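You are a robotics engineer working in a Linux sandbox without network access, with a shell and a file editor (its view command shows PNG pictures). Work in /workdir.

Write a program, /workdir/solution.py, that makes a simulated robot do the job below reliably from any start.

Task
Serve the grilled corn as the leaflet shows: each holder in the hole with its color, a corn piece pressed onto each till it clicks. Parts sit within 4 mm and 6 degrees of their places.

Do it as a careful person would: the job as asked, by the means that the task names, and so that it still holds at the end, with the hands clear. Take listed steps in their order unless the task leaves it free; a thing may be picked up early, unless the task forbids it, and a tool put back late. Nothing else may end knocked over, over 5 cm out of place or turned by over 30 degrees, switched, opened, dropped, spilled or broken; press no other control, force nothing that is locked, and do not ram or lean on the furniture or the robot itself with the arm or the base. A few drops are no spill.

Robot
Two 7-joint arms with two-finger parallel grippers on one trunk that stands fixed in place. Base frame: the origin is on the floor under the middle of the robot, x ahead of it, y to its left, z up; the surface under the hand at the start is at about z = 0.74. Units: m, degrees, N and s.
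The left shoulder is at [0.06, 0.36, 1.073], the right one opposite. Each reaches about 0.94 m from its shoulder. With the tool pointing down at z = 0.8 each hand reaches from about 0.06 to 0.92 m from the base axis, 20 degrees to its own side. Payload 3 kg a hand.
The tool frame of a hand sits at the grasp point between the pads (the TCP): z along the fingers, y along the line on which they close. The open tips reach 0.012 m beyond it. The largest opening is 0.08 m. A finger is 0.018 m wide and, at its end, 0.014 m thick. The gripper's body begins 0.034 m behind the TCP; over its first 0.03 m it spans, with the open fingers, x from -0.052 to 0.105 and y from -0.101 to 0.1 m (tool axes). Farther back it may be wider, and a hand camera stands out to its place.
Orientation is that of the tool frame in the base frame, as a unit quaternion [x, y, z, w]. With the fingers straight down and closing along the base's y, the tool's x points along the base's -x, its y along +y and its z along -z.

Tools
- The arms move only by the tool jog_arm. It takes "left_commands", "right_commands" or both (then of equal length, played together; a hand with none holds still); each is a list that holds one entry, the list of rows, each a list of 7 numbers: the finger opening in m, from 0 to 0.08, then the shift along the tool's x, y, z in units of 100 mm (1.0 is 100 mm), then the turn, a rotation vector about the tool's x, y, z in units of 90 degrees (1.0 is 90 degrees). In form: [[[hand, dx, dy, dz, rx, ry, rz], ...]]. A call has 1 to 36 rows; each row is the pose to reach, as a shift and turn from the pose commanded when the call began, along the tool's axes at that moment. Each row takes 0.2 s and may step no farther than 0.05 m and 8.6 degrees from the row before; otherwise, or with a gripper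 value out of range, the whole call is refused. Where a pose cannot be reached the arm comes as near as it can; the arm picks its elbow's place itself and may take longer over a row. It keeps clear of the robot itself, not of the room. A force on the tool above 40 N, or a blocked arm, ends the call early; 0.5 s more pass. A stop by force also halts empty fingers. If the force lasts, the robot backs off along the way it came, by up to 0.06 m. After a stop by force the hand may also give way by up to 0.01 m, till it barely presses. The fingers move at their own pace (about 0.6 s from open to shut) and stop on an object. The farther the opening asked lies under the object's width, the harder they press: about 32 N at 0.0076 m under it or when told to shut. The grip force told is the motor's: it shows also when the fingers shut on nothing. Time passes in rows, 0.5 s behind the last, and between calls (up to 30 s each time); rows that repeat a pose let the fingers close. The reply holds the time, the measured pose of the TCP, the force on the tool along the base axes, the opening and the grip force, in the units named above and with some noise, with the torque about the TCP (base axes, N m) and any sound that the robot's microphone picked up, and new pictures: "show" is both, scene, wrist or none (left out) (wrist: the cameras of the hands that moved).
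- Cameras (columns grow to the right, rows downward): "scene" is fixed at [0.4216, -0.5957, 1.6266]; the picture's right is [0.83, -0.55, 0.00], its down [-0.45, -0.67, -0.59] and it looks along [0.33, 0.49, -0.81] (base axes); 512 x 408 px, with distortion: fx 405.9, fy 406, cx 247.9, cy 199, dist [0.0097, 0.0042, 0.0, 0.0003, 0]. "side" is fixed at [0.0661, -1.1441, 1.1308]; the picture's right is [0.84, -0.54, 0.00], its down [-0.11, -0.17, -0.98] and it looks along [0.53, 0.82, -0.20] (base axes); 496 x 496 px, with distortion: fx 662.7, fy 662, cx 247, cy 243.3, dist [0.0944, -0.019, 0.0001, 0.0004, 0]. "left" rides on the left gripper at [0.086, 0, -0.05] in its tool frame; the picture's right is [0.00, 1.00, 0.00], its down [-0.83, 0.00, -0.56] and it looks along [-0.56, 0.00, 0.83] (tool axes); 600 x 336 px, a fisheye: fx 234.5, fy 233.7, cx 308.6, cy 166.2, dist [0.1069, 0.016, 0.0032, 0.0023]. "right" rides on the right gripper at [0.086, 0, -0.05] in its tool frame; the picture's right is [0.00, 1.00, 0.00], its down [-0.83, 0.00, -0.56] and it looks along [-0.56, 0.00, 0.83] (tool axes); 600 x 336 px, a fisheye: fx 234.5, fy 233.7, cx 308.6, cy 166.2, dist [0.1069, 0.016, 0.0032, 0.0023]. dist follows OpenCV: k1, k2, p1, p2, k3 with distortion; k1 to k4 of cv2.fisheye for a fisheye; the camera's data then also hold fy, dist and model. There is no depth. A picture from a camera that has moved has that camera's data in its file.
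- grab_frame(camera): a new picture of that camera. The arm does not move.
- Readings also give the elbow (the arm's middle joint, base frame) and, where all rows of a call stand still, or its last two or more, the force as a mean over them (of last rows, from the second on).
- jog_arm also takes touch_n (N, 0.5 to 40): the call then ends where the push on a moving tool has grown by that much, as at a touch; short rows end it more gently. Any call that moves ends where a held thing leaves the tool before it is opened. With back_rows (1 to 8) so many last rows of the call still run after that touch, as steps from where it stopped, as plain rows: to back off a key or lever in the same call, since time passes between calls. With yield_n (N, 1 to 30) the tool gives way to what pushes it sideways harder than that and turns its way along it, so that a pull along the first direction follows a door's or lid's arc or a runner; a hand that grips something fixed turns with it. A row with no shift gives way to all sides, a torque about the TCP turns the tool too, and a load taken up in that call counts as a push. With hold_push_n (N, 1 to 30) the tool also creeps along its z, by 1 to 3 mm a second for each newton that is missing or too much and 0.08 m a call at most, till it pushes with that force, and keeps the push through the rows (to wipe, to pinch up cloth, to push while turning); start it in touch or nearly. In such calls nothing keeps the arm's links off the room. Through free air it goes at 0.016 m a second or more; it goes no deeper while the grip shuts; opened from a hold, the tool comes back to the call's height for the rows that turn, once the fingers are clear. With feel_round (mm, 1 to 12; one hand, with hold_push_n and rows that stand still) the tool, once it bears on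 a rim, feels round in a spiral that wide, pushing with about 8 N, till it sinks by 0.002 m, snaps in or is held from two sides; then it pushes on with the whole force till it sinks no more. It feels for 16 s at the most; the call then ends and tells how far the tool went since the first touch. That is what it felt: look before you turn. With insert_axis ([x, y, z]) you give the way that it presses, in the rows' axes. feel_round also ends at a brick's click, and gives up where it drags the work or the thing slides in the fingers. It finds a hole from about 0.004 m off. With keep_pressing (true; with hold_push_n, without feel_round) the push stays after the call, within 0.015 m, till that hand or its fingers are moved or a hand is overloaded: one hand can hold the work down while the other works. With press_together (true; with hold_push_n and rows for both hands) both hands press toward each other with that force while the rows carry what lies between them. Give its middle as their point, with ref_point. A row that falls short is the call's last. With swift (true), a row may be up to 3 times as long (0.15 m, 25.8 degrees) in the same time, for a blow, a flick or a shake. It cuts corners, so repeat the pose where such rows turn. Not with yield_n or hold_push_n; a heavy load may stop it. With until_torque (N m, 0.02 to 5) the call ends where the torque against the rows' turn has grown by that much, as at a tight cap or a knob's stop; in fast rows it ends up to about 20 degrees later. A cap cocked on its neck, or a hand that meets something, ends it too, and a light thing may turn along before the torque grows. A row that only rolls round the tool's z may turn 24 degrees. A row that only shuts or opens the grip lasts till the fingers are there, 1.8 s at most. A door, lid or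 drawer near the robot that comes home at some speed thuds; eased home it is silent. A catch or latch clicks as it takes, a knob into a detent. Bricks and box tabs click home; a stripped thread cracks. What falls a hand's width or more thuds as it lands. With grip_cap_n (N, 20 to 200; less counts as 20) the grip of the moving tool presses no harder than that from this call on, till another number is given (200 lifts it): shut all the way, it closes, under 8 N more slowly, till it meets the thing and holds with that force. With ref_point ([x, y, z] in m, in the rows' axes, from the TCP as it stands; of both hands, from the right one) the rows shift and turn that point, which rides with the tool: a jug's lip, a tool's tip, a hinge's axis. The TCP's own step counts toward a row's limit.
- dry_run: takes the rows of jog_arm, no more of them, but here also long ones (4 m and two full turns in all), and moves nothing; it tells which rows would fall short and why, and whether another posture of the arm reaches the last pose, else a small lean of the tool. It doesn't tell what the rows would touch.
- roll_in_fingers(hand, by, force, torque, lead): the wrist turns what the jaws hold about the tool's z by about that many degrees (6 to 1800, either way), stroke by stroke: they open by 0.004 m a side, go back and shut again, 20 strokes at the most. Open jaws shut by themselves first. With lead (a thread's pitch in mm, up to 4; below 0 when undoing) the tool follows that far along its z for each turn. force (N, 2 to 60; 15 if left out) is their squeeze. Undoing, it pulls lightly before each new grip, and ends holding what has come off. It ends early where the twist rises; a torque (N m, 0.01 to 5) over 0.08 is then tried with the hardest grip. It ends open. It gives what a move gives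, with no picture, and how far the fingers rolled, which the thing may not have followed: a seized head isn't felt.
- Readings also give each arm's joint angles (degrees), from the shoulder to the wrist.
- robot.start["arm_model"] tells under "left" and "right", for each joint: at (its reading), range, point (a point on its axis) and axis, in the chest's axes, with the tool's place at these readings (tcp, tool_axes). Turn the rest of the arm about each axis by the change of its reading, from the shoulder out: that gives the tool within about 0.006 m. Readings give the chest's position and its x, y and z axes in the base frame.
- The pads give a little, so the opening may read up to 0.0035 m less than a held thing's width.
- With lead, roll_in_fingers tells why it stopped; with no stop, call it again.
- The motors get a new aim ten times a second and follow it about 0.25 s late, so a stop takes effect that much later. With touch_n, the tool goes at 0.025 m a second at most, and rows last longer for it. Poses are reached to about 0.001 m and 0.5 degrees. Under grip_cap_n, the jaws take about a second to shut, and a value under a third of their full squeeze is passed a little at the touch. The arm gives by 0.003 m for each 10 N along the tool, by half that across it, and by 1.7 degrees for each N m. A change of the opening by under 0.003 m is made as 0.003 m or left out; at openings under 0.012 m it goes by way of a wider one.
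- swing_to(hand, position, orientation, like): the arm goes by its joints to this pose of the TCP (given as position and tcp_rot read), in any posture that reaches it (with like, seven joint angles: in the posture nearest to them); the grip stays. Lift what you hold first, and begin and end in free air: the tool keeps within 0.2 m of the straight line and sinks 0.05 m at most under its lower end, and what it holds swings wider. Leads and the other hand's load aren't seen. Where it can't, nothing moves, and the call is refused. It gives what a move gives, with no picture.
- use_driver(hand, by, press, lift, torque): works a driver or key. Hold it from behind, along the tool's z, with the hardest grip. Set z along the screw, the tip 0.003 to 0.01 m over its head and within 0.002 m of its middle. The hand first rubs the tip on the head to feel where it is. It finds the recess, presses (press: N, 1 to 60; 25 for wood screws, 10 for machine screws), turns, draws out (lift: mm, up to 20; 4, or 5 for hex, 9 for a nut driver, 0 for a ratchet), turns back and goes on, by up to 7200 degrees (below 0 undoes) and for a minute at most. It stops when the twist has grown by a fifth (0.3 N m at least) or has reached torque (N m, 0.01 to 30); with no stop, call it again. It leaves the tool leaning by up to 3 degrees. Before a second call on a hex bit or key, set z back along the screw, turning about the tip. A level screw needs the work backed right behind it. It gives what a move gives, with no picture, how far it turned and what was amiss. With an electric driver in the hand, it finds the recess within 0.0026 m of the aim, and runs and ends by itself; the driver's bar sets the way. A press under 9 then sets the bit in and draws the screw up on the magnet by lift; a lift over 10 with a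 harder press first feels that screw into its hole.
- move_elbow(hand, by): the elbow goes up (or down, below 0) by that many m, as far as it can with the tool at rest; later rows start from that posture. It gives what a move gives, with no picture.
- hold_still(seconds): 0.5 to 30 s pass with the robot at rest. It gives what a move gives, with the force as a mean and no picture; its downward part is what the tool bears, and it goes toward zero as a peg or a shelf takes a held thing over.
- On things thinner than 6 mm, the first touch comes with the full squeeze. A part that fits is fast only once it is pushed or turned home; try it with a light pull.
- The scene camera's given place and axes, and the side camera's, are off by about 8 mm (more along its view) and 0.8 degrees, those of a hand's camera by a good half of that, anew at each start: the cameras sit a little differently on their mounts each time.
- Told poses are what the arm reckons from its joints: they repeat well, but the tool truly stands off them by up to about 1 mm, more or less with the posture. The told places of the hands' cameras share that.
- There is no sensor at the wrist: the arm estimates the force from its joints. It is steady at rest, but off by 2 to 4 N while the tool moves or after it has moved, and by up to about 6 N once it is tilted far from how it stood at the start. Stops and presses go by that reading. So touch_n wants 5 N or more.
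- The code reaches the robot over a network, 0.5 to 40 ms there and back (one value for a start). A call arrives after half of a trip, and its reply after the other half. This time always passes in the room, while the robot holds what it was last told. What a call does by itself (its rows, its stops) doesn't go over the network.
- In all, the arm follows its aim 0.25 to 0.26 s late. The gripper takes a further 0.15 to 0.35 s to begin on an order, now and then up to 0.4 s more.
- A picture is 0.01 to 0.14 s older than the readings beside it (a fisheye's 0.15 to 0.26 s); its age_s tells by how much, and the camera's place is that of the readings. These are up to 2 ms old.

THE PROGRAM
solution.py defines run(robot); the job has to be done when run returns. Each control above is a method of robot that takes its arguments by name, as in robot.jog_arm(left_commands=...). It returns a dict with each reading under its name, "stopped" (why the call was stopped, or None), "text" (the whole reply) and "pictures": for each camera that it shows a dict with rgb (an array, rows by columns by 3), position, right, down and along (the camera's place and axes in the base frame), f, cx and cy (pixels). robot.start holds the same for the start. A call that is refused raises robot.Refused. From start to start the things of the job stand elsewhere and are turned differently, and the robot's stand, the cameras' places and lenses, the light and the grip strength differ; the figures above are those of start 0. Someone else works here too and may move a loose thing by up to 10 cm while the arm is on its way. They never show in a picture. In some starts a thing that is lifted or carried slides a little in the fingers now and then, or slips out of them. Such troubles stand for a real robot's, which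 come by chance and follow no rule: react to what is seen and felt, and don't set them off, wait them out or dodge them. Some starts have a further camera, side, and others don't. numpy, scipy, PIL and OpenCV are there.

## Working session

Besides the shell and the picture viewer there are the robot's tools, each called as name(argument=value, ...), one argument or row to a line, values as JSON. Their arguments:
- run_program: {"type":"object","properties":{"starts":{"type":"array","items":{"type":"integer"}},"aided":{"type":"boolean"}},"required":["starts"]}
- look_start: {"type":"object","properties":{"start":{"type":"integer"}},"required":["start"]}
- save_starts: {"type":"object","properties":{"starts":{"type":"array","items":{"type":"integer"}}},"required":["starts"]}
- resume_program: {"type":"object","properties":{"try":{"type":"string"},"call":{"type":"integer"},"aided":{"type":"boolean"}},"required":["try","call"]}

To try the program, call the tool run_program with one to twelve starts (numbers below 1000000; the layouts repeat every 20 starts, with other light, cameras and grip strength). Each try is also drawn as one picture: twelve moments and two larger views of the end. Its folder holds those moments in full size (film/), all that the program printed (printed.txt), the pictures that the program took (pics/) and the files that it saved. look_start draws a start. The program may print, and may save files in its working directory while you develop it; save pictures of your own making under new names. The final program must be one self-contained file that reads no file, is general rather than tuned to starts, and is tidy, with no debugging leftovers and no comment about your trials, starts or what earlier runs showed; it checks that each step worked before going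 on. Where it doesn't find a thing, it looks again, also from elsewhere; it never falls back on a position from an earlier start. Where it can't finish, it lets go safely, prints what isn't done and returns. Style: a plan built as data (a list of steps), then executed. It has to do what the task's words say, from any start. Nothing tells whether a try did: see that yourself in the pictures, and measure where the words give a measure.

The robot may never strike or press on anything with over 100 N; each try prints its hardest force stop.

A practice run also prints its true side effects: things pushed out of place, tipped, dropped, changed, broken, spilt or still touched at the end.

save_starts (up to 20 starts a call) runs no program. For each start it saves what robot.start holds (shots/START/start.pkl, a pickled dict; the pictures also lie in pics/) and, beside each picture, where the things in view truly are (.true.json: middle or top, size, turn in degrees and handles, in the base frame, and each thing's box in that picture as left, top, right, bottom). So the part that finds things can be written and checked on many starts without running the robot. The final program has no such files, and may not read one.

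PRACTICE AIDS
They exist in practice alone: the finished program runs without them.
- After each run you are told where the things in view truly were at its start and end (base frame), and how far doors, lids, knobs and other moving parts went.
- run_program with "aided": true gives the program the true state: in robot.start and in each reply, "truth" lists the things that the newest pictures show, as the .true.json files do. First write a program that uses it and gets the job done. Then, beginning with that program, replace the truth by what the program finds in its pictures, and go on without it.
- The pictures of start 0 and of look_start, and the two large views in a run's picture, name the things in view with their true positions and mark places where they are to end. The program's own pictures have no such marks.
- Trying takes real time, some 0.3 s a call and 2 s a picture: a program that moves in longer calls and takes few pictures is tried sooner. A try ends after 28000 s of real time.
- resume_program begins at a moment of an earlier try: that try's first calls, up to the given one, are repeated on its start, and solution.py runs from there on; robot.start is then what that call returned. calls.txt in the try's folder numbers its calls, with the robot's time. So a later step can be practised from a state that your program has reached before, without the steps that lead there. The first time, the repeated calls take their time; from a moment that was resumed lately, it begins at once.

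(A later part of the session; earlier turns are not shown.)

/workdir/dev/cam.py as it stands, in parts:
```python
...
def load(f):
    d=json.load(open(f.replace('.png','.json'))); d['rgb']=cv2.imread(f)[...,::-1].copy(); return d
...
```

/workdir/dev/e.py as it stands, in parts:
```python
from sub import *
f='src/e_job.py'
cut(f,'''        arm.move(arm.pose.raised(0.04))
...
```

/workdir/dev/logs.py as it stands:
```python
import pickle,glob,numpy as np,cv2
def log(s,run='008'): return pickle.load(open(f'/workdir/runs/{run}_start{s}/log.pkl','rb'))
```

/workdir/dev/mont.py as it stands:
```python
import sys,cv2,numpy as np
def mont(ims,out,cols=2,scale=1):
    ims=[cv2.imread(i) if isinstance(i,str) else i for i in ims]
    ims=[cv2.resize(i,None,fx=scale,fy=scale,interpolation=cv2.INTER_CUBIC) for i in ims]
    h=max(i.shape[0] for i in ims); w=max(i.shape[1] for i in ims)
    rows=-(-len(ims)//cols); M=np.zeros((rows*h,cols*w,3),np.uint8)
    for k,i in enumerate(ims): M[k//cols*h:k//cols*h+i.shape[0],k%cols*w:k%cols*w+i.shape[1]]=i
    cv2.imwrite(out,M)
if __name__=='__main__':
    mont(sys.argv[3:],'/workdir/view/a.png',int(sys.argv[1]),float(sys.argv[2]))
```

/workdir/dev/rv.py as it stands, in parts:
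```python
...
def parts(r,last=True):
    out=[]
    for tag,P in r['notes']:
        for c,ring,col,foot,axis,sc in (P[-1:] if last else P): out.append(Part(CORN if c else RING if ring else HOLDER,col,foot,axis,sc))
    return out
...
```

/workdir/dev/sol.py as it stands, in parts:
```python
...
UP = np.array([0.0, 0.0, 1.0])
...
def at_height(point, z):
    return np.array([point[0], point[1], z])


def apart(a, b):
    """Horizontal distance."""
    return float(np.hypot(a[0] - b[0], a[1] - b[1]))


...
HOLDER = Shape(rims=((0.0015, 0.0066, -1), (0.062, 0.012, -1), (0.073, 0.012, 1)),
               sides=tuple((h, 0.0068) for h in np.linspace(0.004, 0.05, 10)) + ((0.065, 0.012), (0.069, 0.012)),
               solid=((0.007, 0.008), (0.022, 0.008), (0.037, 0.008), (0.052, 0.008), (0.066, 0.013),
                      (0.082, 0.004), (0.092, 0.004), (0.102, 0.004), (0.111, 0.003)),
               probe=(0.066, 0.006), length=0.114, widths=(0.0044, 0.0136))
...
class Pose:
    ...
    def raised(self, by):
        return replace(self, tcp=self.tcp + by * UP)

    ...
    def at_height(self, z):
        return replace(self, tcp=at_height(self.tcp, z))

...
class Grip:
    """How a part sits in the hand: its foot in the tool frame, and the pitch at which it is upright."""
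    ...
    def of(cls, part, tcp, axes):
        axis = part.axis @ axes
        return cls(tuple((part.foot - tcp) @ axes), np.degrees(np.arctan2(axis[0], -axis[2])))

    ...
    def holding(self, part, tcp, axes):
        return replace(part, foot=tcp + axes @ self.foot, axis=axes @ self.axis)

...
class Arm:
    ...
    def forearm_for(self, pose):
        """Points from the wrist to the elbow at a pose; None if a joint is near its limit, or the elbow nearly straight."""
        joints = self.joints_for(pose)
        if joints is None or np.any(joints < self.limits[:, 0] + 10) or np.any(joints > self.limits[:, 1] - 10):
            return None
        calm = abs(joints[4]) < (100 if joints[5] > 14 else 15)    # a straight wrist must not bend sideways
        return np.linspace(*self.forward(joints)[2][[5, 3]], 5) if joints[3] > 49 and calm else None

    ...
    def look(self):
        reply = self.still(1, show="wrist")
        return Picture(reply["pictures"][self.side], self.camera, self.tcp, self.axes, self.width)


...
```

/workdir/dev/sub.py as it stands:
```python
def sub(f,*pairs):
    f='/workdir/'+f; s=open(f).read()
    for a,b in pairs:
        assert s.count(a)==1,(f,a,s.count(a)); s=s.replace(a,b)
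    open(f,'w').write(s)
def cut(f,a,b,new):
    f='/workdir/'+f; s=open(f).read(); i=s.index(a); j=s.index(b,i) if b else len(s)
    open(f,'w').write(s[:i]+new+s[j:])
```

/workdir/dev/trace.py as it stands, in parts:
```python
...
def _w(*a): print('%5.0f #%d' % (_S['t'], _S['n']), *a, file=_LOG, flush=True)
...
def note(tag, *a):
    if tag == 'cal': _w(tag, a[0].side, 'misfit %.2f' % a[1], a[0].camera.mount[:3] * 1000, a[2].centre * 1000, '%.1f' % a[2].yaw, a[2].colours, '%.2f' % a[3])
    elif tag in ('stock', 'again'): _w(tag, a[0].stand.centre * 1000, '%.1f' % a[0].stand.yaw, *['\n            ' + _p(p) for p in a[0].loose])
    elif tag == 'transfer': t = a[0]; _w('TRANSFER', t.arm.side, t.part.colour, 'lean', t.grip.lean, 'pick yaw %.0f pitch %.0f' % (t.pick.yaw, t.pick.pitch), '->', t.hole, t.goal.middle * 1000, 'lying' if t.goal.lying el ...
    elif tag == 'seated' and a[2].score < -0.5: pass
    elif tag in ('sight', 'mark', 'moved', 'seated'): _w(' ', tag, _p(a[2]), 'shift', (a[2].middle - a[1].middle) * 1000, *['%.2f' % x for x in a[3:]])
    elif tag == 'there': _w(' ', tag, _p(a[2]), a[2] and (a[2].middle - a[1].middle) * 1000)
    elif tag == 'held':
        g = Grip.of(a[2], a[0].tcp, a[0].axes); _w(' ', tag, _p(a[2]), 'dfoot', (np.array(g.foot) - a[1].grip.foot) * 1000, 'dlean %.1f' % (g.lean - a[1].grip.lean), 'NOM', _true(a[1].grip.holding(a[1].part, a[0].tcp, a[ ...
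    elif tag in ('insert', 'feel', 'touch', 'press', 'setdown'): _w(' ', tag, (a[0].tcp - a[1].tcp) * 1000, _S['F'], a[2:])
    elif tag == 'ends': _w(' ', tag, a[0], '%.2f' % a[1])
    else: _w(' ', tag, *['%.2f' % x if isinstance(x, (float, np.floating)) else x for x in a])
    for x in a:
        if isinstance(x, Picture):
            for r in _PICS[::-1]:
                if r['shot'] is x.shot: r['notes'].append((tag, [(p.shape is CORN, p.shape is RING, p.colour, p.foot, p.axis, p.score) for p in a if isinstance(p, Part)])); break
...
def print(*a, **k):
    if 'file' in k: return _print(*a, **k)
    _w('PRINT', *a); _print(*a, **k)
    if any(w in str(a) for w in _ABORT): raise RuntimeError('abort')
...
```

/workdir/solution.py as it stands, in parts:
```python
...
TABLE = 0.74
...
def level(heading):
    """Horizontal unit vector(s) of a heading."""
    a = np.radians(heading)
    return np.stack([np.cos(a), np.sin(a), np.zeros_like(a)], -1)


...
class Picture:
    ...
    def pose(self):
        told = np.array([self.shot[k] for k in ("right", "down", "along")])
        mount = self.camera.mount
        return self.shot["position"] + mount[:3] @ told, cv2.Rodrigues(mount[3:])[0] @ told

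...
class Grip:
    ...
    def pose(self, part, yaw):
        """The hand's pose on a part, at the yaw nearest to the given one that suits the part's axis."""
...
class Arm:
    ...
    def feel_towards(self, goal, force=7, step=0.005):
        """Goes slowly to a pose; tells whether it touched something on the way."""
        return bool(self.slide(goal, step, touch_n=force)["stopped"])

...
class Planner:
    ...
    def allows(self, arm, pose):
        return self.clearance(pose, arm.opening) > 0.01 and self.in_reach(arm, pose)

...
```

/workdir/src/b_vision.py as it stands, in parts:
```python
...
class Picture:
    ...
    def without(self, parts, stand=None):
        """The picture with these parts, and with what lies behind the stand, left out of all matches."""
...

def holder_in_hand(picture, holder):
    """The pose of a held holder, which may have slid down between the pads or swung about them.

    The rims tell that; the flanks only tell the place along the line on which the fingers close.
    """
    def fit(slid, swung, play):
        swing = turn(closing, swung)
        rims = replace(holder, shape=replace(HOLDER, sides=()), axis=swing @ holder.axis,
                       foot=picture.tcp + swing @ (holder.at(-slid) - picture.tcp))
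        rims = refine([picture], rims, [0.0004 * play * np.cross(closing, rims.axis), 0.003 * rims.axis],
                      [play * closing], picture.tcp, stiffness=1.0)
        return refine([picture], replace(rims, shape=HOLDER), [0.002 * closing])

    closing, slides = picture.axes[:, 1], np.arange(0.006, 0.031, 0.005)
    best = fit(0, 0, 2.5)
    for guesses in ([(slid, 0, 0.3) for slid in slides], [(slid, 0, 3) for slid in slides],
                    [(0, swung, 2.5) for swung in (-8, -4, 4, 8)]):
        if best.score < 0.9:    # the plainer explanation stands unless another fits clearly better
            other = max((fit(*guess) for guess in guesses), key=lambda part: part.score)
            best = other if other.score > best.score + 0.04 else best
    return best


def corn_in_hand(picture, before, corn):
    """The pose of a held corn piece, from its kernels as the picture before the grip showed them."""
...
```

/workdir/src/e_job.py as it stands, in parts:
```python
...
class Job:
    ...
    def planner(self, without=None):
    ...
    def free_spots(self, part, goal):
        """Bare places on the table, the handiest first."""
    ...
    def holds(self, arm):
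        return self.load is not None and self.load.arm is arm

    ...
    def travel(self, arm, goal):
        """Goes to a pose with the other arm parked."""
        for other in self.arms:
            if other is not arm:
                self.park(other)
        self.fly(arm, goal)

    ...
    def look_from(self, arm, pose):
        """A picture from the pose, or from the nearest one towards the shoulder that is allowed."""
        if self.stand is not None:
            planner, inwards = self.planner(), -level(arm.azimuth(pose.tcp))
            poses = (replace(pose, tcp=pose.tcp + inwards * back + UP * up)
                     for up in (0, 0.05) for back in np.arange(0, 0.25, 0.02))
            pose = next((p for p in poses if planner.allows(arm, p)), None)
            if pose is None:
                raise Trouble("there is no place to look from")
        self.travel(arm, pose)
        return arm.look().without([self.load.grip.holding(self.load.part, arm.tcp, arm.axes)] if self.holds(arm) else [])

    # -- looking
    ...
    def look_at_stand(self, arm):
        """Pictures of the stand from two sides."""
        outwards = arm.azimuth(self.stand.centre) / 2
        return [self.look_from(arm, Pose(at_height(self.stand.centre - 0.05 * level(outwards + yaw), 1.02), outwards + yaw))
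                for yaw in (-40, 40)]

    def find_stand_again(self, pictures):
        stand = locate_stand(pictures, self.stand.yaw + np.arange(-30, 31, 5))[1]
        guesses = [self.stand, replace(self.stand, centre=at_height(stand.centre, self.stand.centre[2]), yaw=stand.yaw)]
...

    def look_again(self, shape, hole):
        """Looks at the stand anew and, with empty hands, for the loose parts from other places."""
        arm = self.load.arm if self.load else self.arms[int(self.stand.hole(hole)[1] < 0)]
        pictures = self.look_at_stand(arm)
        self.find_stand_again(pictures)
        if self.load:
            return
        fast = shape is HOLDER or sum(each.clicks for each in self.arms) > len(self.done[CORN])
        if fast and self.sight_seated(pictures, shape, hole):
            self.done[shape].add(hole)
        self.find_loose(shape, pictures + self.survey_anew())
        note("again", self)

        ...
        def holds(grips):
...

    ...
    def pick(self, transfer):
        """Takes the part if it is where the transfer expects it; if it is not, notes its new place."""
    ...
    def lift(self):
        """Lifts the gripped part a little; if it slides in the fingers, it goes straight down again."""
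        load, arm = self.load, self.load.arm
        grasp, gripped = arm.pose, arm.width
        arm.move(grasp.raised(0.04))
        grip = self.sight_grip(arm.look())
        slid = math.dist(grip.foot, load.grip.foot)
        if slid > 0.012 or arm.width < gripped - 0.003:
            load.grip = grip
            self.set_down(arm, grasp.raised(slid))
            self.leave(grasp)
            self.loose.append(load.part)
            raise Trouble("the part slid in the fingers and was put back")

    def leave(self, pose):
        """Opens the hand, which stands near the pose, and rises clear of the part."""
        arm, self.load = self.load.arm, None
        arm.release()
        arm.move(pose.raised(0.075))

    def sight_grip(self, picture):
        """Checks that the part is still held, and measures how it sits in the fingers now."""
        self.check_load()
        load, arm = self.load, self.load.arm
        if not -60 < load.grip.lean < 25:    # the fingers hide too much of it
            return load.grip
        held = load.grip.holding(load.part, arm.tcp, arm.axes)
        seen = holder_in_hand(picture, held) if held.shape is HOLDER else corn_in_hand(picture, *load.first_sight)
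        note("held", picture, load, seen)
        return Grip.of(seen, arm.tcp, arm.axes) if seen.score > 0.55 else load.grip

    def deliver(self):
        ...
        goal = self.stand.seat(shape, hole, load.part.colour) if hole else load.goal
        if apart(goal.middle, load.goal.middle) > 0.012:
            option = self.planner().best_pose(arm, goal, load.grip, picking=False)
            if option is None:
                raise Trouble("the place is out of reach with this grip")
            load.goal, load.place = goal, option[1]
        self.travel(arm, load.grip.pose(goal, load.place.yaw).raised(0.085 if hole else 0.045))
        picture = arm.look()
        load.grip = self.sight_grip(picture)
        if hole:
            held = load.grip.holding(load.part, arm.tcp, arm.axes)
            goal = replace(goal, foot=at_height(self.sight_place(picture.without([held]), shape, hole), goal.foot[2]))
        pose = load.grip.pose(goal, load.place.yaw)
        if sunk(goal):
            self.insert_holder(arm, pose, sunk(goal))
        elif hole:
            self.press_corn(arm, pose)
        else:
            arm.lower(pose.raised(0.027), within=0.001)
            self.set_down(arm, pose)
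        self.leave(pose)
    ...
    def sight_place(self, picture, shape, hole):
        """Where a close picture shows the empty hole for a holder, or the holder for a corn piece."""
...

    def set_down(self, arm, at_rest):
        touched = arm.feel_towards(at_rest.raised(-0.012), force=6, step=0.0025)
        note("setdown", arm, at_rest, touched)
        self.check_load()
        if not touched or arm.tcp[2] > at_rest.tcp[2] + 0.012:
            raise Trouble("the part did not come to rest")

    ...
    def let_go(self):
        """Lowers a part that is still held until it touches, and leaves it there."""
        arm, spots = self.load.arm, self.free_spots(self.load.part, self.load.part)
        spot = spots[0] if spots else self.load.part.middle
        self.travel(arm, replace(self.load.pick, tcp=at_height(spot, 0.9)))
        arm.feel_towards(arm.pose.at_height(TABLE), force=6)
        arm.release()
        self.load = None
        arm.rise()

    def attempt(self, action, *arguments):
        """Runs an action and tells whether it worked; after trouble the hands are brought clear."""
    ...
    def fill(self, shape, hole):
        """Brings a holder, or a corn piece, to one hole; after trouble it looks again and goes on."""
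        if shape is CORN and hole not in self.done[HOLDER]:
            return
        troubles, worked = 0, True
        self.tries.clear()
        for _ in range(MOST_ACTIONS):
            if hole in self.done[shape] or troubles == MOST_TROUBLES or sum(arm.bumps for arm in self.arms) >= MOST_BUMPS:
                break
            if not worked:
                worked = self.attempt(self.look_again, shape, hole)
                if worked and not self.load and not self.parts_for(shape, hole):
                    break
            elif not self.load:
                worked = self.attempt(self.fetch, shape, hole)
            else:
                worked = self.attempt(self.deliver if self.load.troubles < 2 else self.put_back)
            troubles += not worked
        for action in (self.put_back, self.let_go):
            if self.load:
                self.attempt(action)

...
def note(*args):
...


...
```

View /workdir/runs/025_start104/film.png

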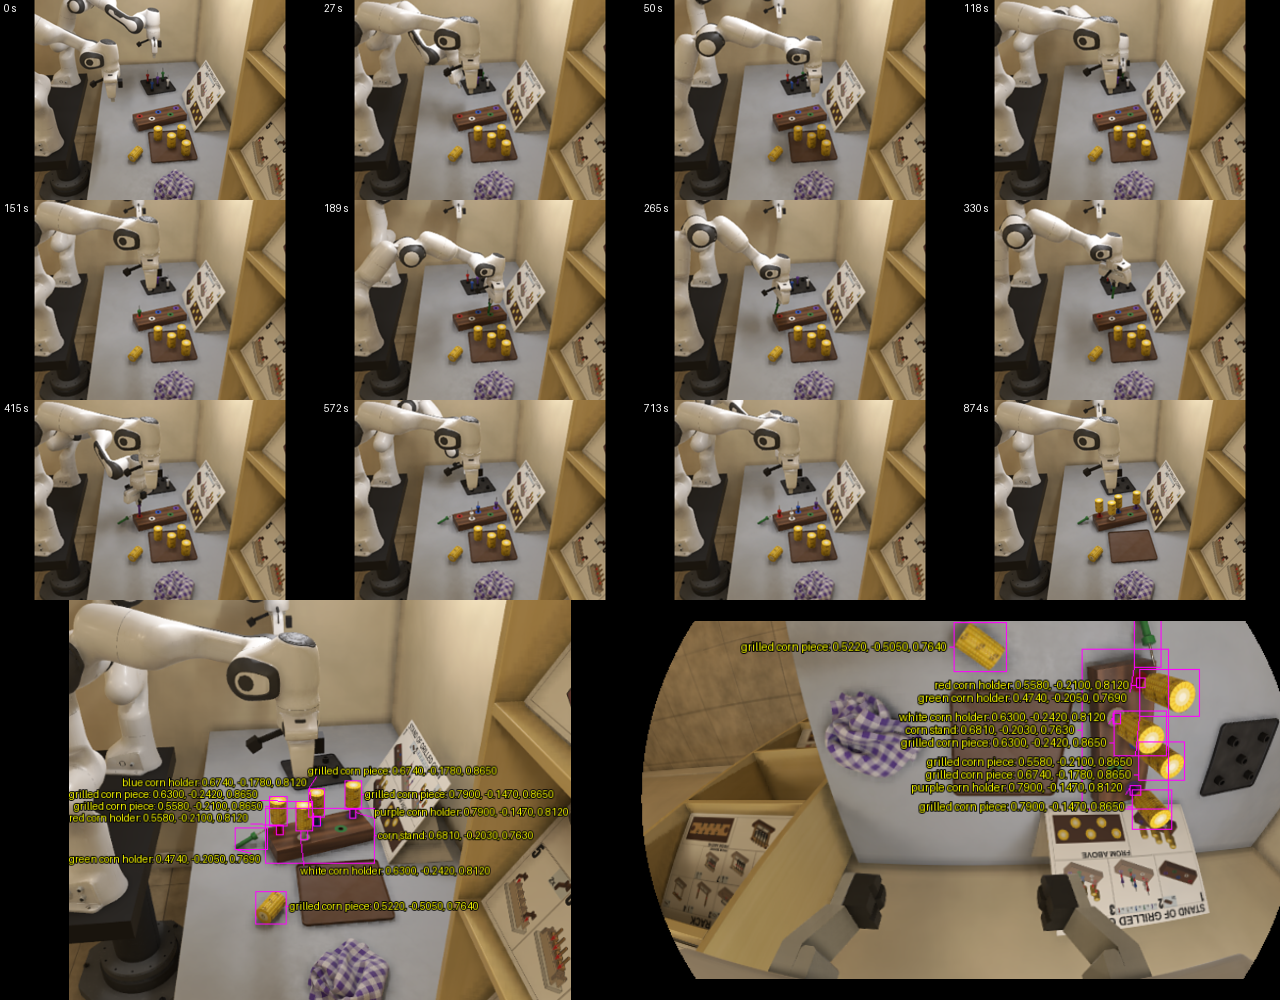

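```bash
cd /workdir; cat > /tmp/stop.py <<'E'

_ABORT = ('put back',)
E
cat src/*.py dev/trace.py /tmp/stop.py > solution.py; sed -i "s/elif tag in ('insert', 'feel',/elif tag in ('rim', 'insert', 'feel',/" dev/trace.py solution.py; cat dev/rv.py dev/crop.py | head -60
```

```text
from ev import *
def runlog(run):
    d=glob.glob(f'/workdir/runs/*{run}')[-1] if not os.path.isdir('/workdir/runs/'+run) else '/workdir/runs/'+run
    L=pickle.load(open(d+'/log.pkl','rb'))
    F=sorted([f for f in glob.glob(d+'/pics/*.png') if not os.path.basename(f).startswith('000')],key=lambda f:int(os.path.basename(f).split('_')[0]))
    for r,f in zip(L,F): r['file']=f
    return {r['n']:r for r in L}
def pic(r):
    cam=Camera(); cam.mount,cam.gain=r['mount'],r['gain']
    shot=dict(r['shot'],rgb=cv2.imread(r['file'])[...,::-1].copy())
    return Picture(shot,cam,r['p'],r['R'],r['width'])
def parts(r,last=True):
    out=[]
    for tag,P in r['notes']:
        for c,ring,col,foot,axis,sc in (P[-1:] if last else P): out.append(Part(CORN if c else RING if ring else HOLDER,col,foot,axis,sc))
    return out
def truepart(r,col):
    t=[t for t in r['truth'] if col+' corn' in t['name']][0]; return Part(HOLDER,col,np.array(t['centre'])-.057*UP,UP)
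if __name__=='__main__':
    L=runlog(sys.argv[1]); sc=float(sys.argv[3]); ims=[]
    for n in sys.argv[4:]:
        r=L[int(n)]; im=draw(pic(r),parts(r),sc); cv2.putText(im,n,(5,20),0,.7,(255,255,255),2); ims.append(im)
    mont(ims,'../view/a.png',int(sys.argv[2]),1)
from rv import *
# crop.py RUN cols half scale n...   crops around the last noted part
L=runlog(sys.argv[1]); half=int(sys.argv[3]); s=float(sys.argv[4]); ims=[]
for n in sys.argv[5:]:
    r=L[int(n)]; P=pic(r); ps=parts(r); im=draw(P,ps,s)
    u=P.project(ps[-1].middle) if ps else np.array([300,168])
    im=cv2.getRectSubPix(im,(int(2*half*s),int(2*half*s)),(float(u[0]*s),float(u[1]*s)))
    cv2.putText(im,n,(5,20),0,.7,(255,255,255),2); ims.append(im)
mont(ims,'../view/a.png',int(sys.argv[2]),1)
```

run_program(
  starts=[104],
  aided=true,
)

```text
start 104: the program crashed; ended at 239 s after 110 calls; force stops 0; side effects: holder green is still touched; picture: runs/026_start104/film.png
truly, at the start (base frame, m): corn stand middle [0.681, -0.203, 0.763], turned 15.0 degrees; red corn holder middle [0.643, 0.272, 0.801], turned -79.0 degrees; white corn holder middle [0.784, 0.177, 0.801], turned -79.0 degrees; blue corn holder middle [0.666, 0.154, 0.801], turned -79.0 degrees; green corn holder middle [0.761, 0.295, 0.801], turned -79.0 degrees; purple corn holder middle [0.713, 0.225, 0.801], turned -79.0 degrees; grilled corn piece middle [0.784, -0.374, 0.78], turned 90.0 degrees; grilled corn piece middle [0.784, -0.506, 0.78], turned 90.0 degrees; grilled corn piece middle [0.718, -0.44, 0.78], turned 90.0 degrees; grilled corn piece middle [0.652, -0.374, 0.78], turned 90.0 degrees; grilled corn piece middle [0.522, -0.505, 0.764], turned 55.0 degrees; black prep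 tray middle [0.713, 0.225, 0.752], turned -79.0 degrees; brown prep tray middle [0.718, -0.44, 0.745], turned -90.0 degrees; corn leaflet middle [0.964, -0.131, 0.873], turned -90.0 degrees
truly, at the end (base frame, m): corn stand middle [0.681, -0.203, 0.763], turned 15.0 degrees; red corn holder middle [0.643, 0.272, 0.801], turned -79.0 degrees; white corn holder middle [0.784, 0.177, 0.801], turned -79.0 degrees; blue corn holder middle [0.666, 0.154, 0.801], turned -79.0 degrees; green corn holder middle [0.549, -0.212, 0.843], turned -117.0 degrees; purple corn holder middle [0.713, 0.225, 0.801], turned -79.0 degrees; grilled corn piece middle [0.784, -0.374, 0.78], turned 90.0 degrees; grilled corn piece middle [0.784, -0.506, 0.78], turned 90.0 degrees; grilled corn piece middle [0.718, -0.44, 0.78], turned 90.0 degrees; grilled corn piece middle [0.652, -0.374, 0.78], turned 90.0 degrees; grilled corn piece middle [0.522, -0.505, 0.764], turned 55.0 degrees; brown prep tray middle [0.718, -0.44, 0.745], turned -90.0 degrees; corn leaflet middle [0.964, -0.131, 0.873], turned -90.0 degrees
fetch: the part did not come to rest
deliver: the holder did not go into the hole
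put back: the holder did not go into the hole
Traceback (most recent call last):
  File "solution.py", line 1501, in attempt
    action(*arguments)
    ~~~~~~^^^^^^^^^^^^
  File "solution.py", line 1479, in put_back
    self.deliver()
    ~~~~~~~~~~~~^^
  File "solution.py", line 1411, in deliver
    self.insert_holder(arm, pose, sunk(goal))
    ~~~~~~~~~~~~~~~~~~^^^^^^^^^^^^^^^^^^^^^^^
  File "solution.py", line 1452, in insert_holder
    raise Trouble("the holder did not go into the hole")
<run_path>.Trouble: the holder did not go into the hole

During handling of the above exception, another exception occurred:

Traceback (most recent call last):
  File "solution.py", line 1635, in run
    try: _run(robot)
         ~~~~^^^^^^^
  File "solution.py", line 1568, in run
    job.attempt(action, *arguments)
    ~~~~~~~~~~~^^^^^^^^^^^^^^^^^^^^
  File "solution.py", line 1501, in attempt
    action(*arguments)
    ~~~~~~^^^^^^^^^^^^
  File "solution.py", line 1534, in fill
    worked = self.attempt(self.deliver if self.load.troubles < 2 else self.put_back)
  File "solution.py", line 1504, in attempt
    print(f"{action.__name__.replace('_', ' ')}: {trouble}")
    ~~~~~^^^^^^^^^^^^^^^^^^^^^^^^^^^^^^^^^^^^^^^^^^^^^^^^^^^
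  File "solution.py", line 1630, in print
    if any(w in str(a) for w in _ABORT): raise RuntimeError('abort')
                                         ^^^^^^^^^^^^^^^^^^^^^^^^^^^
RuntimeError: abort
```

```bash
cd /workdir; cut -c1-200 runs/026_start104/trace.txt | head -60
```

```text
   34 #21 cal left misfit 0.17 [-1.7 -1.9 -2.8] [ 679.9 -202.3  787.2] 15.1 ('red', 'white', 'blue', 'green', 'purple') 1.31
   71 #40 cal right misfit 0.18 [ 4.6 -2.  -0.5] [ 680.2 -202.8  787.4] 14.9 ('red', 'white', 'blue', 'green', 'purple') 1.68
   71 #40 stock [ 680.2 -202.8  787.4] 14.9 
            red@[642.9 271.9 801. ] sc 0.64 err [-0.1 -0.1  0. ] tilt 0/0 
            white@[783.8 176.5 801. ] sc 0.80 err [-0.2 -0.5  0. ] tilt 0/0 
            blue@[665.5 154.  801. ] sc 0.94 err [-0.5  0.   0. ] tilt 0/0 
            green@[760.6 295.  801. ] sc 0.78 err [-0.4 -0.   0. ] tilt 0/0 
            purple@[714.1 224.2 801. ] sc 0.86 err [ 1.1 -0.8  0. ] tilt 0/0 
            corn@[ 651.7 -374.4  778. ] sc 0.89 err [-0.3 -0.4 -2. ] tilt 0/0 
            corn@[ 519.8 -504.   765.5] L55 sc 0.87 err [-2.2  1.   1.5] tilt 90/90 
            corn@[ 784.2 -375.2  778. ] sc 0.86 err [ 0.2 -1.2 -2. ] tilt 0/0 
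            corn@[ 718.8 -441.6  778. ] sc 0.77 err [ 0.8 -1.6 -2. ] tilt 0/0 
            corn@[ 784.4 -508.1  778. ] sc 0.73 err [ 0.4 -2.1 -2. ] tilt 0/0
   71 #40 TRANSFER left green lean 0 pick yaw -5 pitch 0 -> red [ 557.8 -209.6  812.4] 
  111 #45   sight green@[759.4 295.1 801. ] sc 0.83 err [-1.6  0.1  0. ] tilt 0/0 shift [-1.2  0.2  0. ]
  116 #48   there green@[760.2 295.2 801. ] sc 0.84 err [-0.8  0.2  0. ] tilt 0/0 [0.8 0.1 0. ]
  119 #51   held green@[759.5 295.5 841.1] sc 0.97 err [-1.5  0.5  0.1] tilt 0/0 dfoot [ 0.5 -0.  -0.6] dlean -0.5 NOM err [-1.5  0.6 -0.5] tilt 0/0 yaw -5
  128 #56   held green@[ 557.7 -210.   898.7] sc 0.97 err [-1.3 -0.   0.7] tilt 0/0 dfoot [-0.4 -0.6 -0.5] dlean 0.3 NOM err [-0.9  0.5  0.2] tilt 0/0 yaw -49
  128 #56   mark red@[ 557.2 -209.6  787.4] sc 1.00 err [-1.4  0.3  0.4] shift [-0.6 -0.   0. ]
  139 #63   insert [0.2 0.1 0.1] [0.8, -0.7, 1.7] ()
  142 #65 TRANSFER right green lean 0 pick yaw 17 pitch 0 -> green [ 744.6 -211.5  812.4] 
  155 #70   sight green@[ 557.7 -209.5  812.4] sc 0.83 err [-0.3  0.5  0.4] tilt 0/0 shift [0.4 0.1 0. ]
  160 #74   there green@[ 557.4 -209.3  812.4] sc 0.80 err [-0.6  0.7  0.4] tilt 0/0 [-0.2  0.2  0. ]
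  163 #77   held green@[ 562.  -209.5  852.1] sc 0.95 err [4.  0.5 0.1] tilt 0/8 dfoot [-12.9  -0.   -0.4] dlean 8.5 NOM err [-0.4 -0.8  0.4] tilt 0/0 yaw 17
  169 #78   setdown [  0.4   0.  -12.2] [2.4, -1.8, -0.2] (False,)
  169 #78 PRINT fetch: the part did not come to rest
  186 #88   held green@[ 745.2 -211.8  892.3] sc 0.89 err [ 3.2  1.2 -4.7] tilt 9/0 dfoot [-0.7  0.2  4.6] dlean 0.0 NOM err [ 3.2  1.  -0. ] tilt 9/0 yaw 12
  186 #88   mark green@[ 744.3 -210.9  787.4] sc 0.93 err [-1.2  0.7  0.4] shift [-0.5  0.7  0. ]
  197 #94   rim [ 0.2  0.5 26.7] [1.3, -2.0, -0.1] ()
  214 #95   feel [-5.4  1.2 24.2] [1.1, -3.7, 7.2] ()
  214 #95   insert [-5.4  1.2 24.2] [1.1, -3.7, 7.2] ()
  214 #95 PRINT deliver: the holder did not go into the hole
  229 #103   held green@[ 558.1 -209.7  857.4] sc 0.87 err [ 7.1  2.3 -6.6] tilt 17/1 dfoot [1.2 0.3 0.8] dlean -0.7 NOM err [ 7.8  2.2 -6. ] tilt 17/0 yaw 17
  239 #110   insert [-0.4  0.2 23.2] [0.0, -2.2, -0.9] ()
  239 #110 PRINT put back: the holder did not go into the hole
  239 #110 Traceback (most recent call last):
  File "solution.py", line 1501, in attempt
    action(*arguments)
    ~~~~~~^^^^^^^^^^^^
  File "solution.py", line 1479, in put_back
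    self.deliver()
    ~~~~~~~~~~~~^^
  File "solution.py", line 1411, in deliver
    self.insert_holder(arm, pose, sunk(goal))
    ~~~~~~~~~~~~~~~~~~^^^^^^^^^^^^^^^^^^^^^^^
  File "solution.py", line 1452, in insert_holder
    raise Trouble("the holder did not go into the hole")
<run_path>.Trouble: the holder did not go into the hole

During handling of the above exception, another exception occurred:

Traceback (most recent call last):
  File "solution.py", line 1635, in run
    try: _run(robot)
         ~~~~^^^^^^^
  File "solution.py", line 1568, in run
    job.attempt(action, *arguments)
    ~~~~~~~~~~~^^^^^^^^^^^^^^^^^^^^
  File "solution.py", line 1501, in attempt
    action(*arguments)
```

```bash
cd /workdir/dev; python3 crop.py 026_start104 2 75 4 51 77 88 103; cat t36.py; cat ev.py | head -40
```

```text
from rv import *
for run in ('023_start12','023_start15'):
    L=runlog(run); prev=None
    for k in sorted(L):
        r=L[k]; tags=dict(r['notes'])
        if 'there' in tags: prev=None
        if 'held' not in tags: continue
        c,ring,col,foot,axis,sc=tags['held'][-1]; old=Part(HOLDER,col,foot,axis,sc)
        t=[t for t in r['truth'] if col+' corn' in t['name']][0]
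        if prev is not None and t['tilt']>2:
            f=holder_in_hand(pic(r),prev.holding(old,r['p'],r['R'])); prev=Grip.of(f,r['p'],r['R'])
            print(run,k,col,'true tilt',t['tilt'],'old',(old.middle-t['centre'])*1e3,'new',(f.middle-t['centre'])*1e3,'%.2f tilt %.1f'%(f.score,angle_between(f.axis,UP)))
        else: prev=Grip.of(old,r['p'],r['R'])
import sys,time,pickle,numpy as np,cv2
np.set_printoptions(suppress=True,precision=2,linewidth=200)
import glob,os
src=''.join(open(f).read() for f in sorted(glob.glob('/workdir/src/*.py')))
open('/workdir/dev/sol.py','w').write(src)
sys.path.insert(0,'/workdir/dev')
from sol import *
from logs import log
from mont import mont
STARTS=[1,2,4,5,9,13,16,18]
def pics(L,side,tag,cam): return [Picture(l['pic'],cam,l['p'],l['R'],l['width']) for l in L if l['side']==side and l['tag'].startswith(tag)]
def tru(L,name):
    T={}
    for l in L:
        for t in l['truth']:
            if name in t['name']:
                if not any(np.linalg.norm(np.array(k)-t['centre'])<.02 for k in T): T[tuple(t['centre'])]=t
    return list(T.values())
def draw(pic,parts,scale=2):
    im=cv2.resize(np.clip(pic.rgb*255*(0.5+0.5*pic.clear[...,None]),0,255).astype(np.uint8),None,fx=scale,fy=scale,interpolation=cv2.INTER_CUBIC)[...,::-1].copy()
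    for p in parts:
        P,w,c=outline(p.shape,p.foot[None],p.axis[None],pic.pose()[0])
        for u in pic.project(P[0][c[0]]):
            if np.abs(u).max()<2000: cv2.circle(im,tuple(((u+.5)*scale-.5).round().astype(int)),1,(255,0,255) if p.colour not in('purple','red') else (0,255,255),-1)
    return im
```

View /workdir/view/a.png

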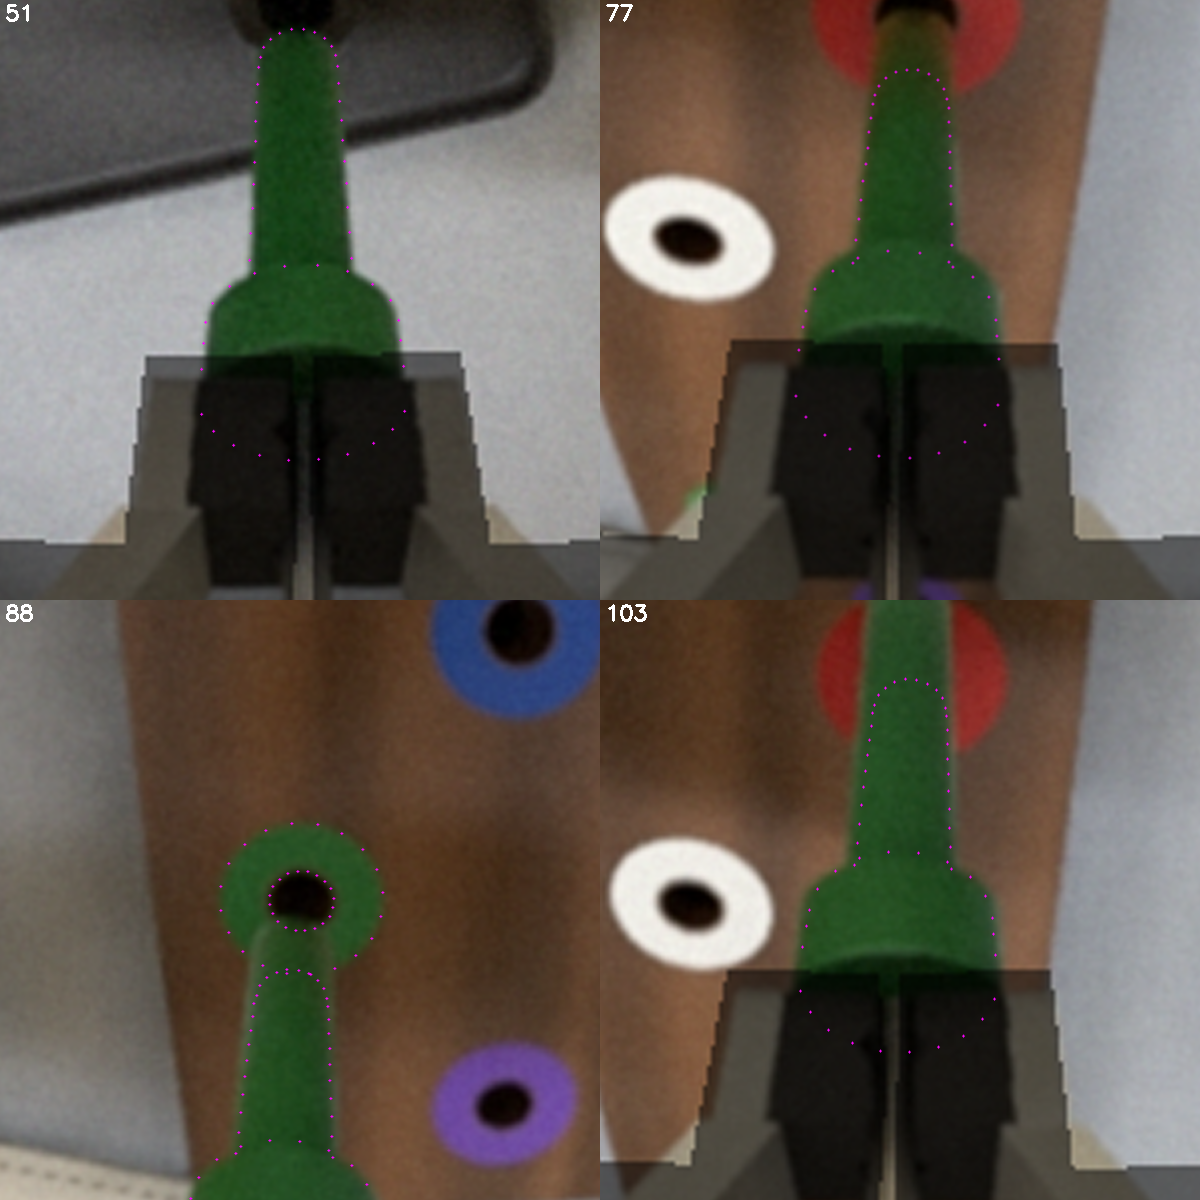

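```bash
cd /workdir; cat dev/sub.py; cat > /tmp/e1.py <<'E'
import sys; sys.path.insert(0,'/workdir/dev')
from sub import *
sub('src/b_vision.py',
('''def holder_in_hand(picture, holder):
    """The pose of a held holder, which may have slid down between the pads or swung about them.
''','''def holder_in_hand(picture, holder, knocked):
    """The pose of a held holder, which may have slid down between the pads or, if knocked, swung about them.
'''),
('''    for guesses in ([(slid, 0, 0.3) for slid in slides], [(slid, 0, 3) for slid in slides],
                    [(0, swung, 2.5) for swung in (-8, -4, 4, 8)]):
        if best.score < 0.9:    # the plainer explanation stands unless another fits clearly better
''','''    for guesses in ([(slid, 0, 0.3) for slid in slides], [(slid, 0, 3) for slid in slides],
                    [(slid, swung, 2.5) for slid in (0, 0.01) for swung in range(-16, 17, 4) if knocked]):
        if guesses and best.score < 0.92:    # the plainer explanation stands unless another fits clearly better
'''))
sub('src/e_job.py',
('''        return arm.look().without([self.load.grip.holding(self.load.part, arm.tcp, arm.axes)] if self.holds(arm) else [])
''','''        return arm.look()
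'''),
('''        pictures = self.look_at_stand(arm)
        self.find_stand_again(pictures)
        if self.load:
            return
''','''        pictures = self.look_at_stand(arm)
        if self.load:
            self.load.grip = self.sight_grip(pictures, knocked=True)
            self.find_stand_again([picture.without([self.held_in(picture)]) for picture in pictures])
            return
        self.find_stand_again(pictures)
'''),
('''        """Looks at the stand anew and, with empty hands, for the loose parts from other places."""''',
 '''        """Looks anew at the stand, and at the held part or, with empty hands, for the loose parts."""'''),
('''        grip = self.sight_grip(arm.look())
        slid = math.dist(grip.foot, load.grip.foot)
        if slid > 0.012 or arm.width < gripped - 0.003:
            load.grip = grip
            self.set_down(arm, grasp.raised(slid))
''','''        slid = math.dist(self.sight_grip([arm.look()]).foot, load.grip.foot)
        if slid > 0.012 or arm.width < gripped - 0.003:
            self.set_down(arm, grasp, slid)
'''),
('''    def sight_grip(self, picture):''','''    def held_in(self, picture):
        return self.load.grip.holding(self.load.part, picture.tcp, picture.axes)

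    def sight_grip(self, pictures, knocked=False):'''),
('''        load, arm = self.load, self.load.arm
        if not -60 < load.grip.lean < 25:    # the fingers hide too much of it
            return load.grip
        held = load.grip.holding(load.part, arm.tcp, arm.axes)
        seen = holder_in_hand(picture, held) if held.shape is HOLDER else corn_in_hand(picture, *load.first_sight)
        note("held", picture, load, seen)
        return Grip.of(seen, arm.tcp, arm.axes) if seen.score > 0.55 else load.grip
''','''        load = self.load
        if not -60 < load.grip.lean < 25:    # the fingers hide too much of it
            return load.grip
        fits = [holder_in_hand(picture, self.held_in(picture), knocked) if load.part.shape is HOLDER
                else corn_in_hand(picture, *load.first_sight) for picture in pictures]
        seen, picture = max(zip(fits, pictures), key=lambda pair: pair[0].score)
        note("held", picture, load, seen)
        return Grip.of(seen, picture.tcp, picture.axes) if seen.score > 0.55 else load.grip
'''),
('''        load.grip = self.sight_grip(picture)
        if hole:
            held = load.grip.holding(load.part, arm.tcp, arm.axes)
            goal = replace(goal, foot=at_height(self.sight_place(picture.without([held]), shape, hole), goal.foot[2]))
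''','''        load.grip = self.sight_grip([picture])
        if hole:
            place = self.sight_place(picture.without([self.held_in(picture)]), shape, hole)
            goal = replace(goal, foot=at_height(place, goal.foot[2]))
'''),
('''    def set_down(self, arm, at_rest):
''','''    def set_down(self, arm, at_rest, slid=0.0):
'''),
('''arm.tcp[2] > at_rest.tcp[2] + 0.012:''','''arm.tcp[2] > at_rest.tcp[2] + slid + 0.012:'''),
)
E
python3 /tmp/e1.py; grep -n "holds(" src/e_job.py
```

```text
def sub(f,*pairs):
    f='/workdir/'+f; s=open(f).read()
    for a,b in pairs:
        assert s.count(a)==1,(f,a,s.count(a)); s=s.replace(a,b)
    open(f,'w').write(s)
def cut(f,a,b,new):
    f='/workdir/'+f; s=open(f).read(); i=s.index(a); j=s.index(b,i) if b else len(s)
    open(f,'w').write(s[:i]+new+s[j:])
63:    def holds(self, arm):
85:                if self.holds(arm):
281:        def holds(grips):
297:        return next(filter(None, (planner.route(holds(grips), part, stages)[1] for grips, stages in routes)), None)
462:            if arm.opening == 0 and not self.holds(arm):
```

```bash
cd /workdir; cat > /tmp/e2.py <<'E'
import sys; sys.path.insert(0,'/workdir/dev')
from sub import *
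sub('src/b_vision.py',('best.score < 0.92:','best.score < 0.9:'))
sub('src/e_job.py',
('''        arm, spots = self.load.arm, self.free_spots(self.load.part, self.load.part)
        spot = spots[0] if spots else self.load.part.middle
''','''        arm, part, balls = self.load.arm, self.load.part, self.planner().balls
        spots = [spot for spot in self.free_spots(part, part) if arm.forearm_for(replace(self.load.pick, tcp=spot + 0.1 * UP)) is not None]
        spot = max(spots, key=lambda s: min(apart(s, ball) for ball in balls), default=part.middle)
'''),
('''                worked = self.attempt(self.deliver if self.load.troubles < 2 else self.put_back)
''','''                worked = self.attempt(remedies[min(self.load.troubles, len(remedies) - 1)])
'''),
('''        troubles, worked = 0, True
''','''        troubles, worked = 0, True
        remedies = (self.deliver, self.deliver, self.deliver, self.put_back, self.let_go)
'''))
E
python3 /tmp/e2.py; sed -n '/def let_go/,/def clear_hands/p' src/e_job.py
```

```text
    def let_go(self):
        """Lowers a part that is still held until it touches, and leaves it there."""
        arm, part, balls = self.load.arm, self.load.part, self.planner().balls
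        spots = [spot for spot in self.free_spots(part, part) if arm.forearm_for(replace(self.load.pick, tcp=spot + 0.1 * UP)) is not None]
        spot = max(spots, key=lambda s: min(apart(s, ball) for ball in balls), default=part.middle)
        self.travel(arm, replace(self.load.pick, tcp=at_height(spot, 0.9)))
        arm.feel_towards(arm.pose.at_height(TABLE), force=6)
        arm.release()
        self.load = None
        arm.rise()

    def attempt(self, action, *arguments):
        """Runs an action and tells whether it worked; after trouble the hands are brought clear."""
        try:
            action(*arguments)
            return True
        except Trouble as trouble:
            print(f"{action.__name__.replace('_', ' ')}: {trouble}")
            if isinstance(trouble, Slip):
                self.load = None
            elif self.load:
                self.load.troubles += 1
            if action != self.back_off:
                self.attempt(self.back_off)
            return False

    # -- the steps of the plan

    def fetch(self, shape, hole):
        self.pick(self.choose(shape, hole))

    def fill(self, shape, hole):
        """Brings a holder, or a corn piece, to one hole; after trouble it looks again and goes on."""
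        if shape is CORN and hole not in self.done[HOLDER]:
            return
        troubles, worked = 0, True
        remedies = (self.deliver, self.deliver, self.deliver, self.put_back, self.let_go)
        self.tries.clear()
        for _ in range(MOST_ACTIONS):
            if hole in self.done[shape] or troubles == MOST_TROUBLES or sum(arm.bumps for arm in self.arms) >= MOST_BUMPS:
                break
            if not worked:
                worked = self.attempt(self.look_again, shape, hole)
                if worked and not self.load and not self.parts_for(shape, hole):
                    break
            elif not self.load:
                worked = self.attempt(self.fetch, shape, hole)
            else:
                worked = self.attempt(remedies[min(self.load.troubles, len(remedies) - 1)])
            troubles += not worked
        for action in (self.put_back, self.let_go):
            if self.load:
                self.attempt(action)

    def clear_hands(self):
```

```bash
cd /workdir; cat > /tmp/e3.py <<'E'
import sys; sys.path.insert(0,'/workdir/dev')
from sub import *
cut('src/e_job.py','    def let_go(self):','        arm.feel_towards(arm.pose.at_height(TABLE), force=6)','''    def let_go(self):
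        """Lowers a part that is still held until it touches, where there is the most room, and leaves it there."""
        load, arm, planner = self.load, self.load.arm, self.planner()
        poses = [replace(load.pick, tcp=spot + 0.16 * UP) for spot in self.free_spots(load.part, load.part)]
        poses = [pose for pose in poses if planner.allows(arm, pose)] or [load.pick.raised(0.08)]
        self.travel(arm, max(poses, key=lambda pose: min(apart(pose.tcp, ball) for ball in planner.balls)))
''')
E
python3 /tmp/e3.py
cat > dev/knockhook.py <<'E'

_D = dict(rng=np.random.default_rng())
_fill = Job.fill
def _fl(self, shape, hole):
    if shape is HOLDER: _fill(self, shape, hole)
_fl.__name__ = 'fill'; Job.fill = _fl
Job.report = lambda self: print(len(self.done[HOLDER]), 'holders in')
_ins = Job.insert_holder
def _ii(self, arm, seated, depth):
    if self.load.troubles == 0:
        off = _D['rng'].uniform(0.006, 0.011) * level(_D['rng'].uniform(0, 360)); _w('   !! OFF', off * 1000)
        seated = replace(seated, tcp=seated.tcp + off)
    return _ins(self, arm, seated, depth)
Job.insert_holder = _ii
E
cat src/*.py dev/trace.py dev/knockhook.py > solution.py; python3 -m py_compile solution.py
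```

```text
(no output)
```

run_program(
  starts=[104,107],
  aided=true,
)

```text
start 104: the program ran to its end; ended at 863 s after 385 calls; force stops 0; side effects: none; picture: runs/027_start104/film.png
truly, at the start (base frame, m): corn stand middle [0.681, -0.203, 0.763], turned 15.0 degrees; red corn holder middle [0.643, 0.272, 0.801], turned -79.0 degrees; white corn holder middle [0.784, 0.177, 0.801], turned -79.0 degrees; blue corn holder middle [0.666, 0.154, 0.801], turned -79.0 degrees; green corn holder middle [0.761, 0.295, 0.801], turned -79.0 degrees; purple corn holder middle [0.713, 0.225, 0.801], turned -79.0 degrees; grilled corn piece middle [0.784, -0.374, 0.78], turned 90.0 degrees; grilled corn piece middle [0.784, -0.506, 0.78], turned 90.0 degrees; grilled corn piece middle [0.718, -0.44, 0.78], turned 90.0 degrees; grilled corn piece middle [0.652, -0.374, 0.78], turned 90.0 degrees; grilled corn piece middle [0.522, -0.505, 0.764], turned 55.0 degrees; black prep tray middle [0.713, 0.225, 0.752], turned -79.0 degrees; brown prep tray middle [0.718, -0.44, 0.745], turned -90.0 degrees; corn leaflet middle [0.964, -0.131, 0.873], turned -90.0 degrees
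truly, at the end (base frame, m): corn stand middle [0.681, -0.203, 0.763], turned 15.0 degrees; red corn holder middle [0.558, -0.21, 0.812], turned -116.0 degrees; white corn holder middle [0.629, -0.243, 0.812], turned -109.0 degrees; blue corn holder middle [0.674, -0.179, 0.812], turned -101.0 degrees; green corn holder middle [0.746, -0.211, 0.812], turned -127.0 degrees; purple corn holder middle [0.791, -0.147, 0.812], turned -132.0 degrees; grilled corn piece middle [0.784, -0.374, 0.78], turned 90.0 degrees; grilled corn piece middle [0.784, -0.506, 0.78], turned 90.0 degrees; grilled corn piece middle [0.718, -0.44, 0.78], turned 90.0 degrees; grilled corn piece middle [0.652, -0.374, 0.78], turned 90.0 degrees; grilled corn piece middle [0.522, -0.505, 0.764], turned 55.0 degrees
deliver: the holder did not go into the hole
deliver: the place for the part is not where it was
deliver: the place for the part is not where it was
deliver: the holder did not go into the hole
deliver: the holder did not go into the hole
deliver: the holder did not go into the hole
deliver: the holder did not go into the hole
deliver: the holder did not go into the hole
deliver: the holder did not go into the hole
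deliver: the holder did not go into the hole
5 holders in

start 107: the program ran to its end; ended at 534 s after 248 calls; force stops 0; side effects: none; picture: runs/027_start107/film.png
truly, at the start (base frame, m): corn stand middle [0.606, -0.098, 0.763], turned -168.0 degrees; red corn holder middle [0.598, 0.306, 0.801], turned -88.0 degrees; white corn holder middle [0.722, 0.19, 0.801], turned -88.0 degrees; blue corn holder middle [0.602, 0.186, 0.801], turned -88.0 degrees; green corn holder middle [0.718, 0.31, 0.801], turned -88.0 degrees; purple corn holder middle [0.66, 0.248, 0.801], turned -88.0 degrees; grilled corn piece middle [0.737, -0.291, 0.78], turned 87.0 degrees; grilled corn piece middle [0.731, -0.423, 0.78], turned 87.0 degrees; grilled corn piece middle [0.669, -0.354, 0.78], turned 87.0 degrees; grilled corn piece middle [0.606, -0.285, 0.78], turned 87.0 degrees; grilled corn piece middle [0.575, -0.396, 0.768], turned 72.0 degrees; brown prep tray middle [0.669, -0.354, 0.745], turned -93.0 degrees; black prep tray middle [0.66, 0.248, 0.752], turned -88.0 degrees
truly, at the end (base frame, m): corn stand middle [0.606, -0.098, 0.763], turned -168.0 degrees; red corn holder middle [0.728, -0.097, 0.812], turned -115.0 degrees; white corn holder middle [0.659, -0.061, 0.812], turned -111.0 degrees; blue corn holder middle [0.61, -0.123, 0.812], turned -111.0 degrees; green corn holder middle [0.542, -0.086, 0.812], turned -154.0 degrees; purple corn holder middle [0.494, -0.147, 0.812], turned -127.0 degrees; grilled corn piece middle [0.737, -0.291, 0.78], turned 87.0 degrees; grilled corn piece middle [0.731, -0.423, 0.78], turned 87.0 degrees; grilled corn piece middle [0.669, -0.354, 0.78], turned 87.0 degrees;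 grilled corn piece middle [0.606, -0.285, 0.78], turned 87.0 degrees; grilled corn piece middle [0.575, -0.396, 0.768], turned 72.0 degrees; napkin middle [0.626, -0.684, 0.757], its own corners [[0.604, -0.685, 0.74], [0.559, -0.757, 0.741], [0.653, -0.686, 0.741], [0.661, -0.56, 0.743]], 23% lying open
deliver: the holder did not go into the hole
deliver: the holder did not go into the hole
deliver: the holder did not go into the hole
deliver: the holder did not go into the hole
deliver: the holder did not go into the hole
5 holders in
```

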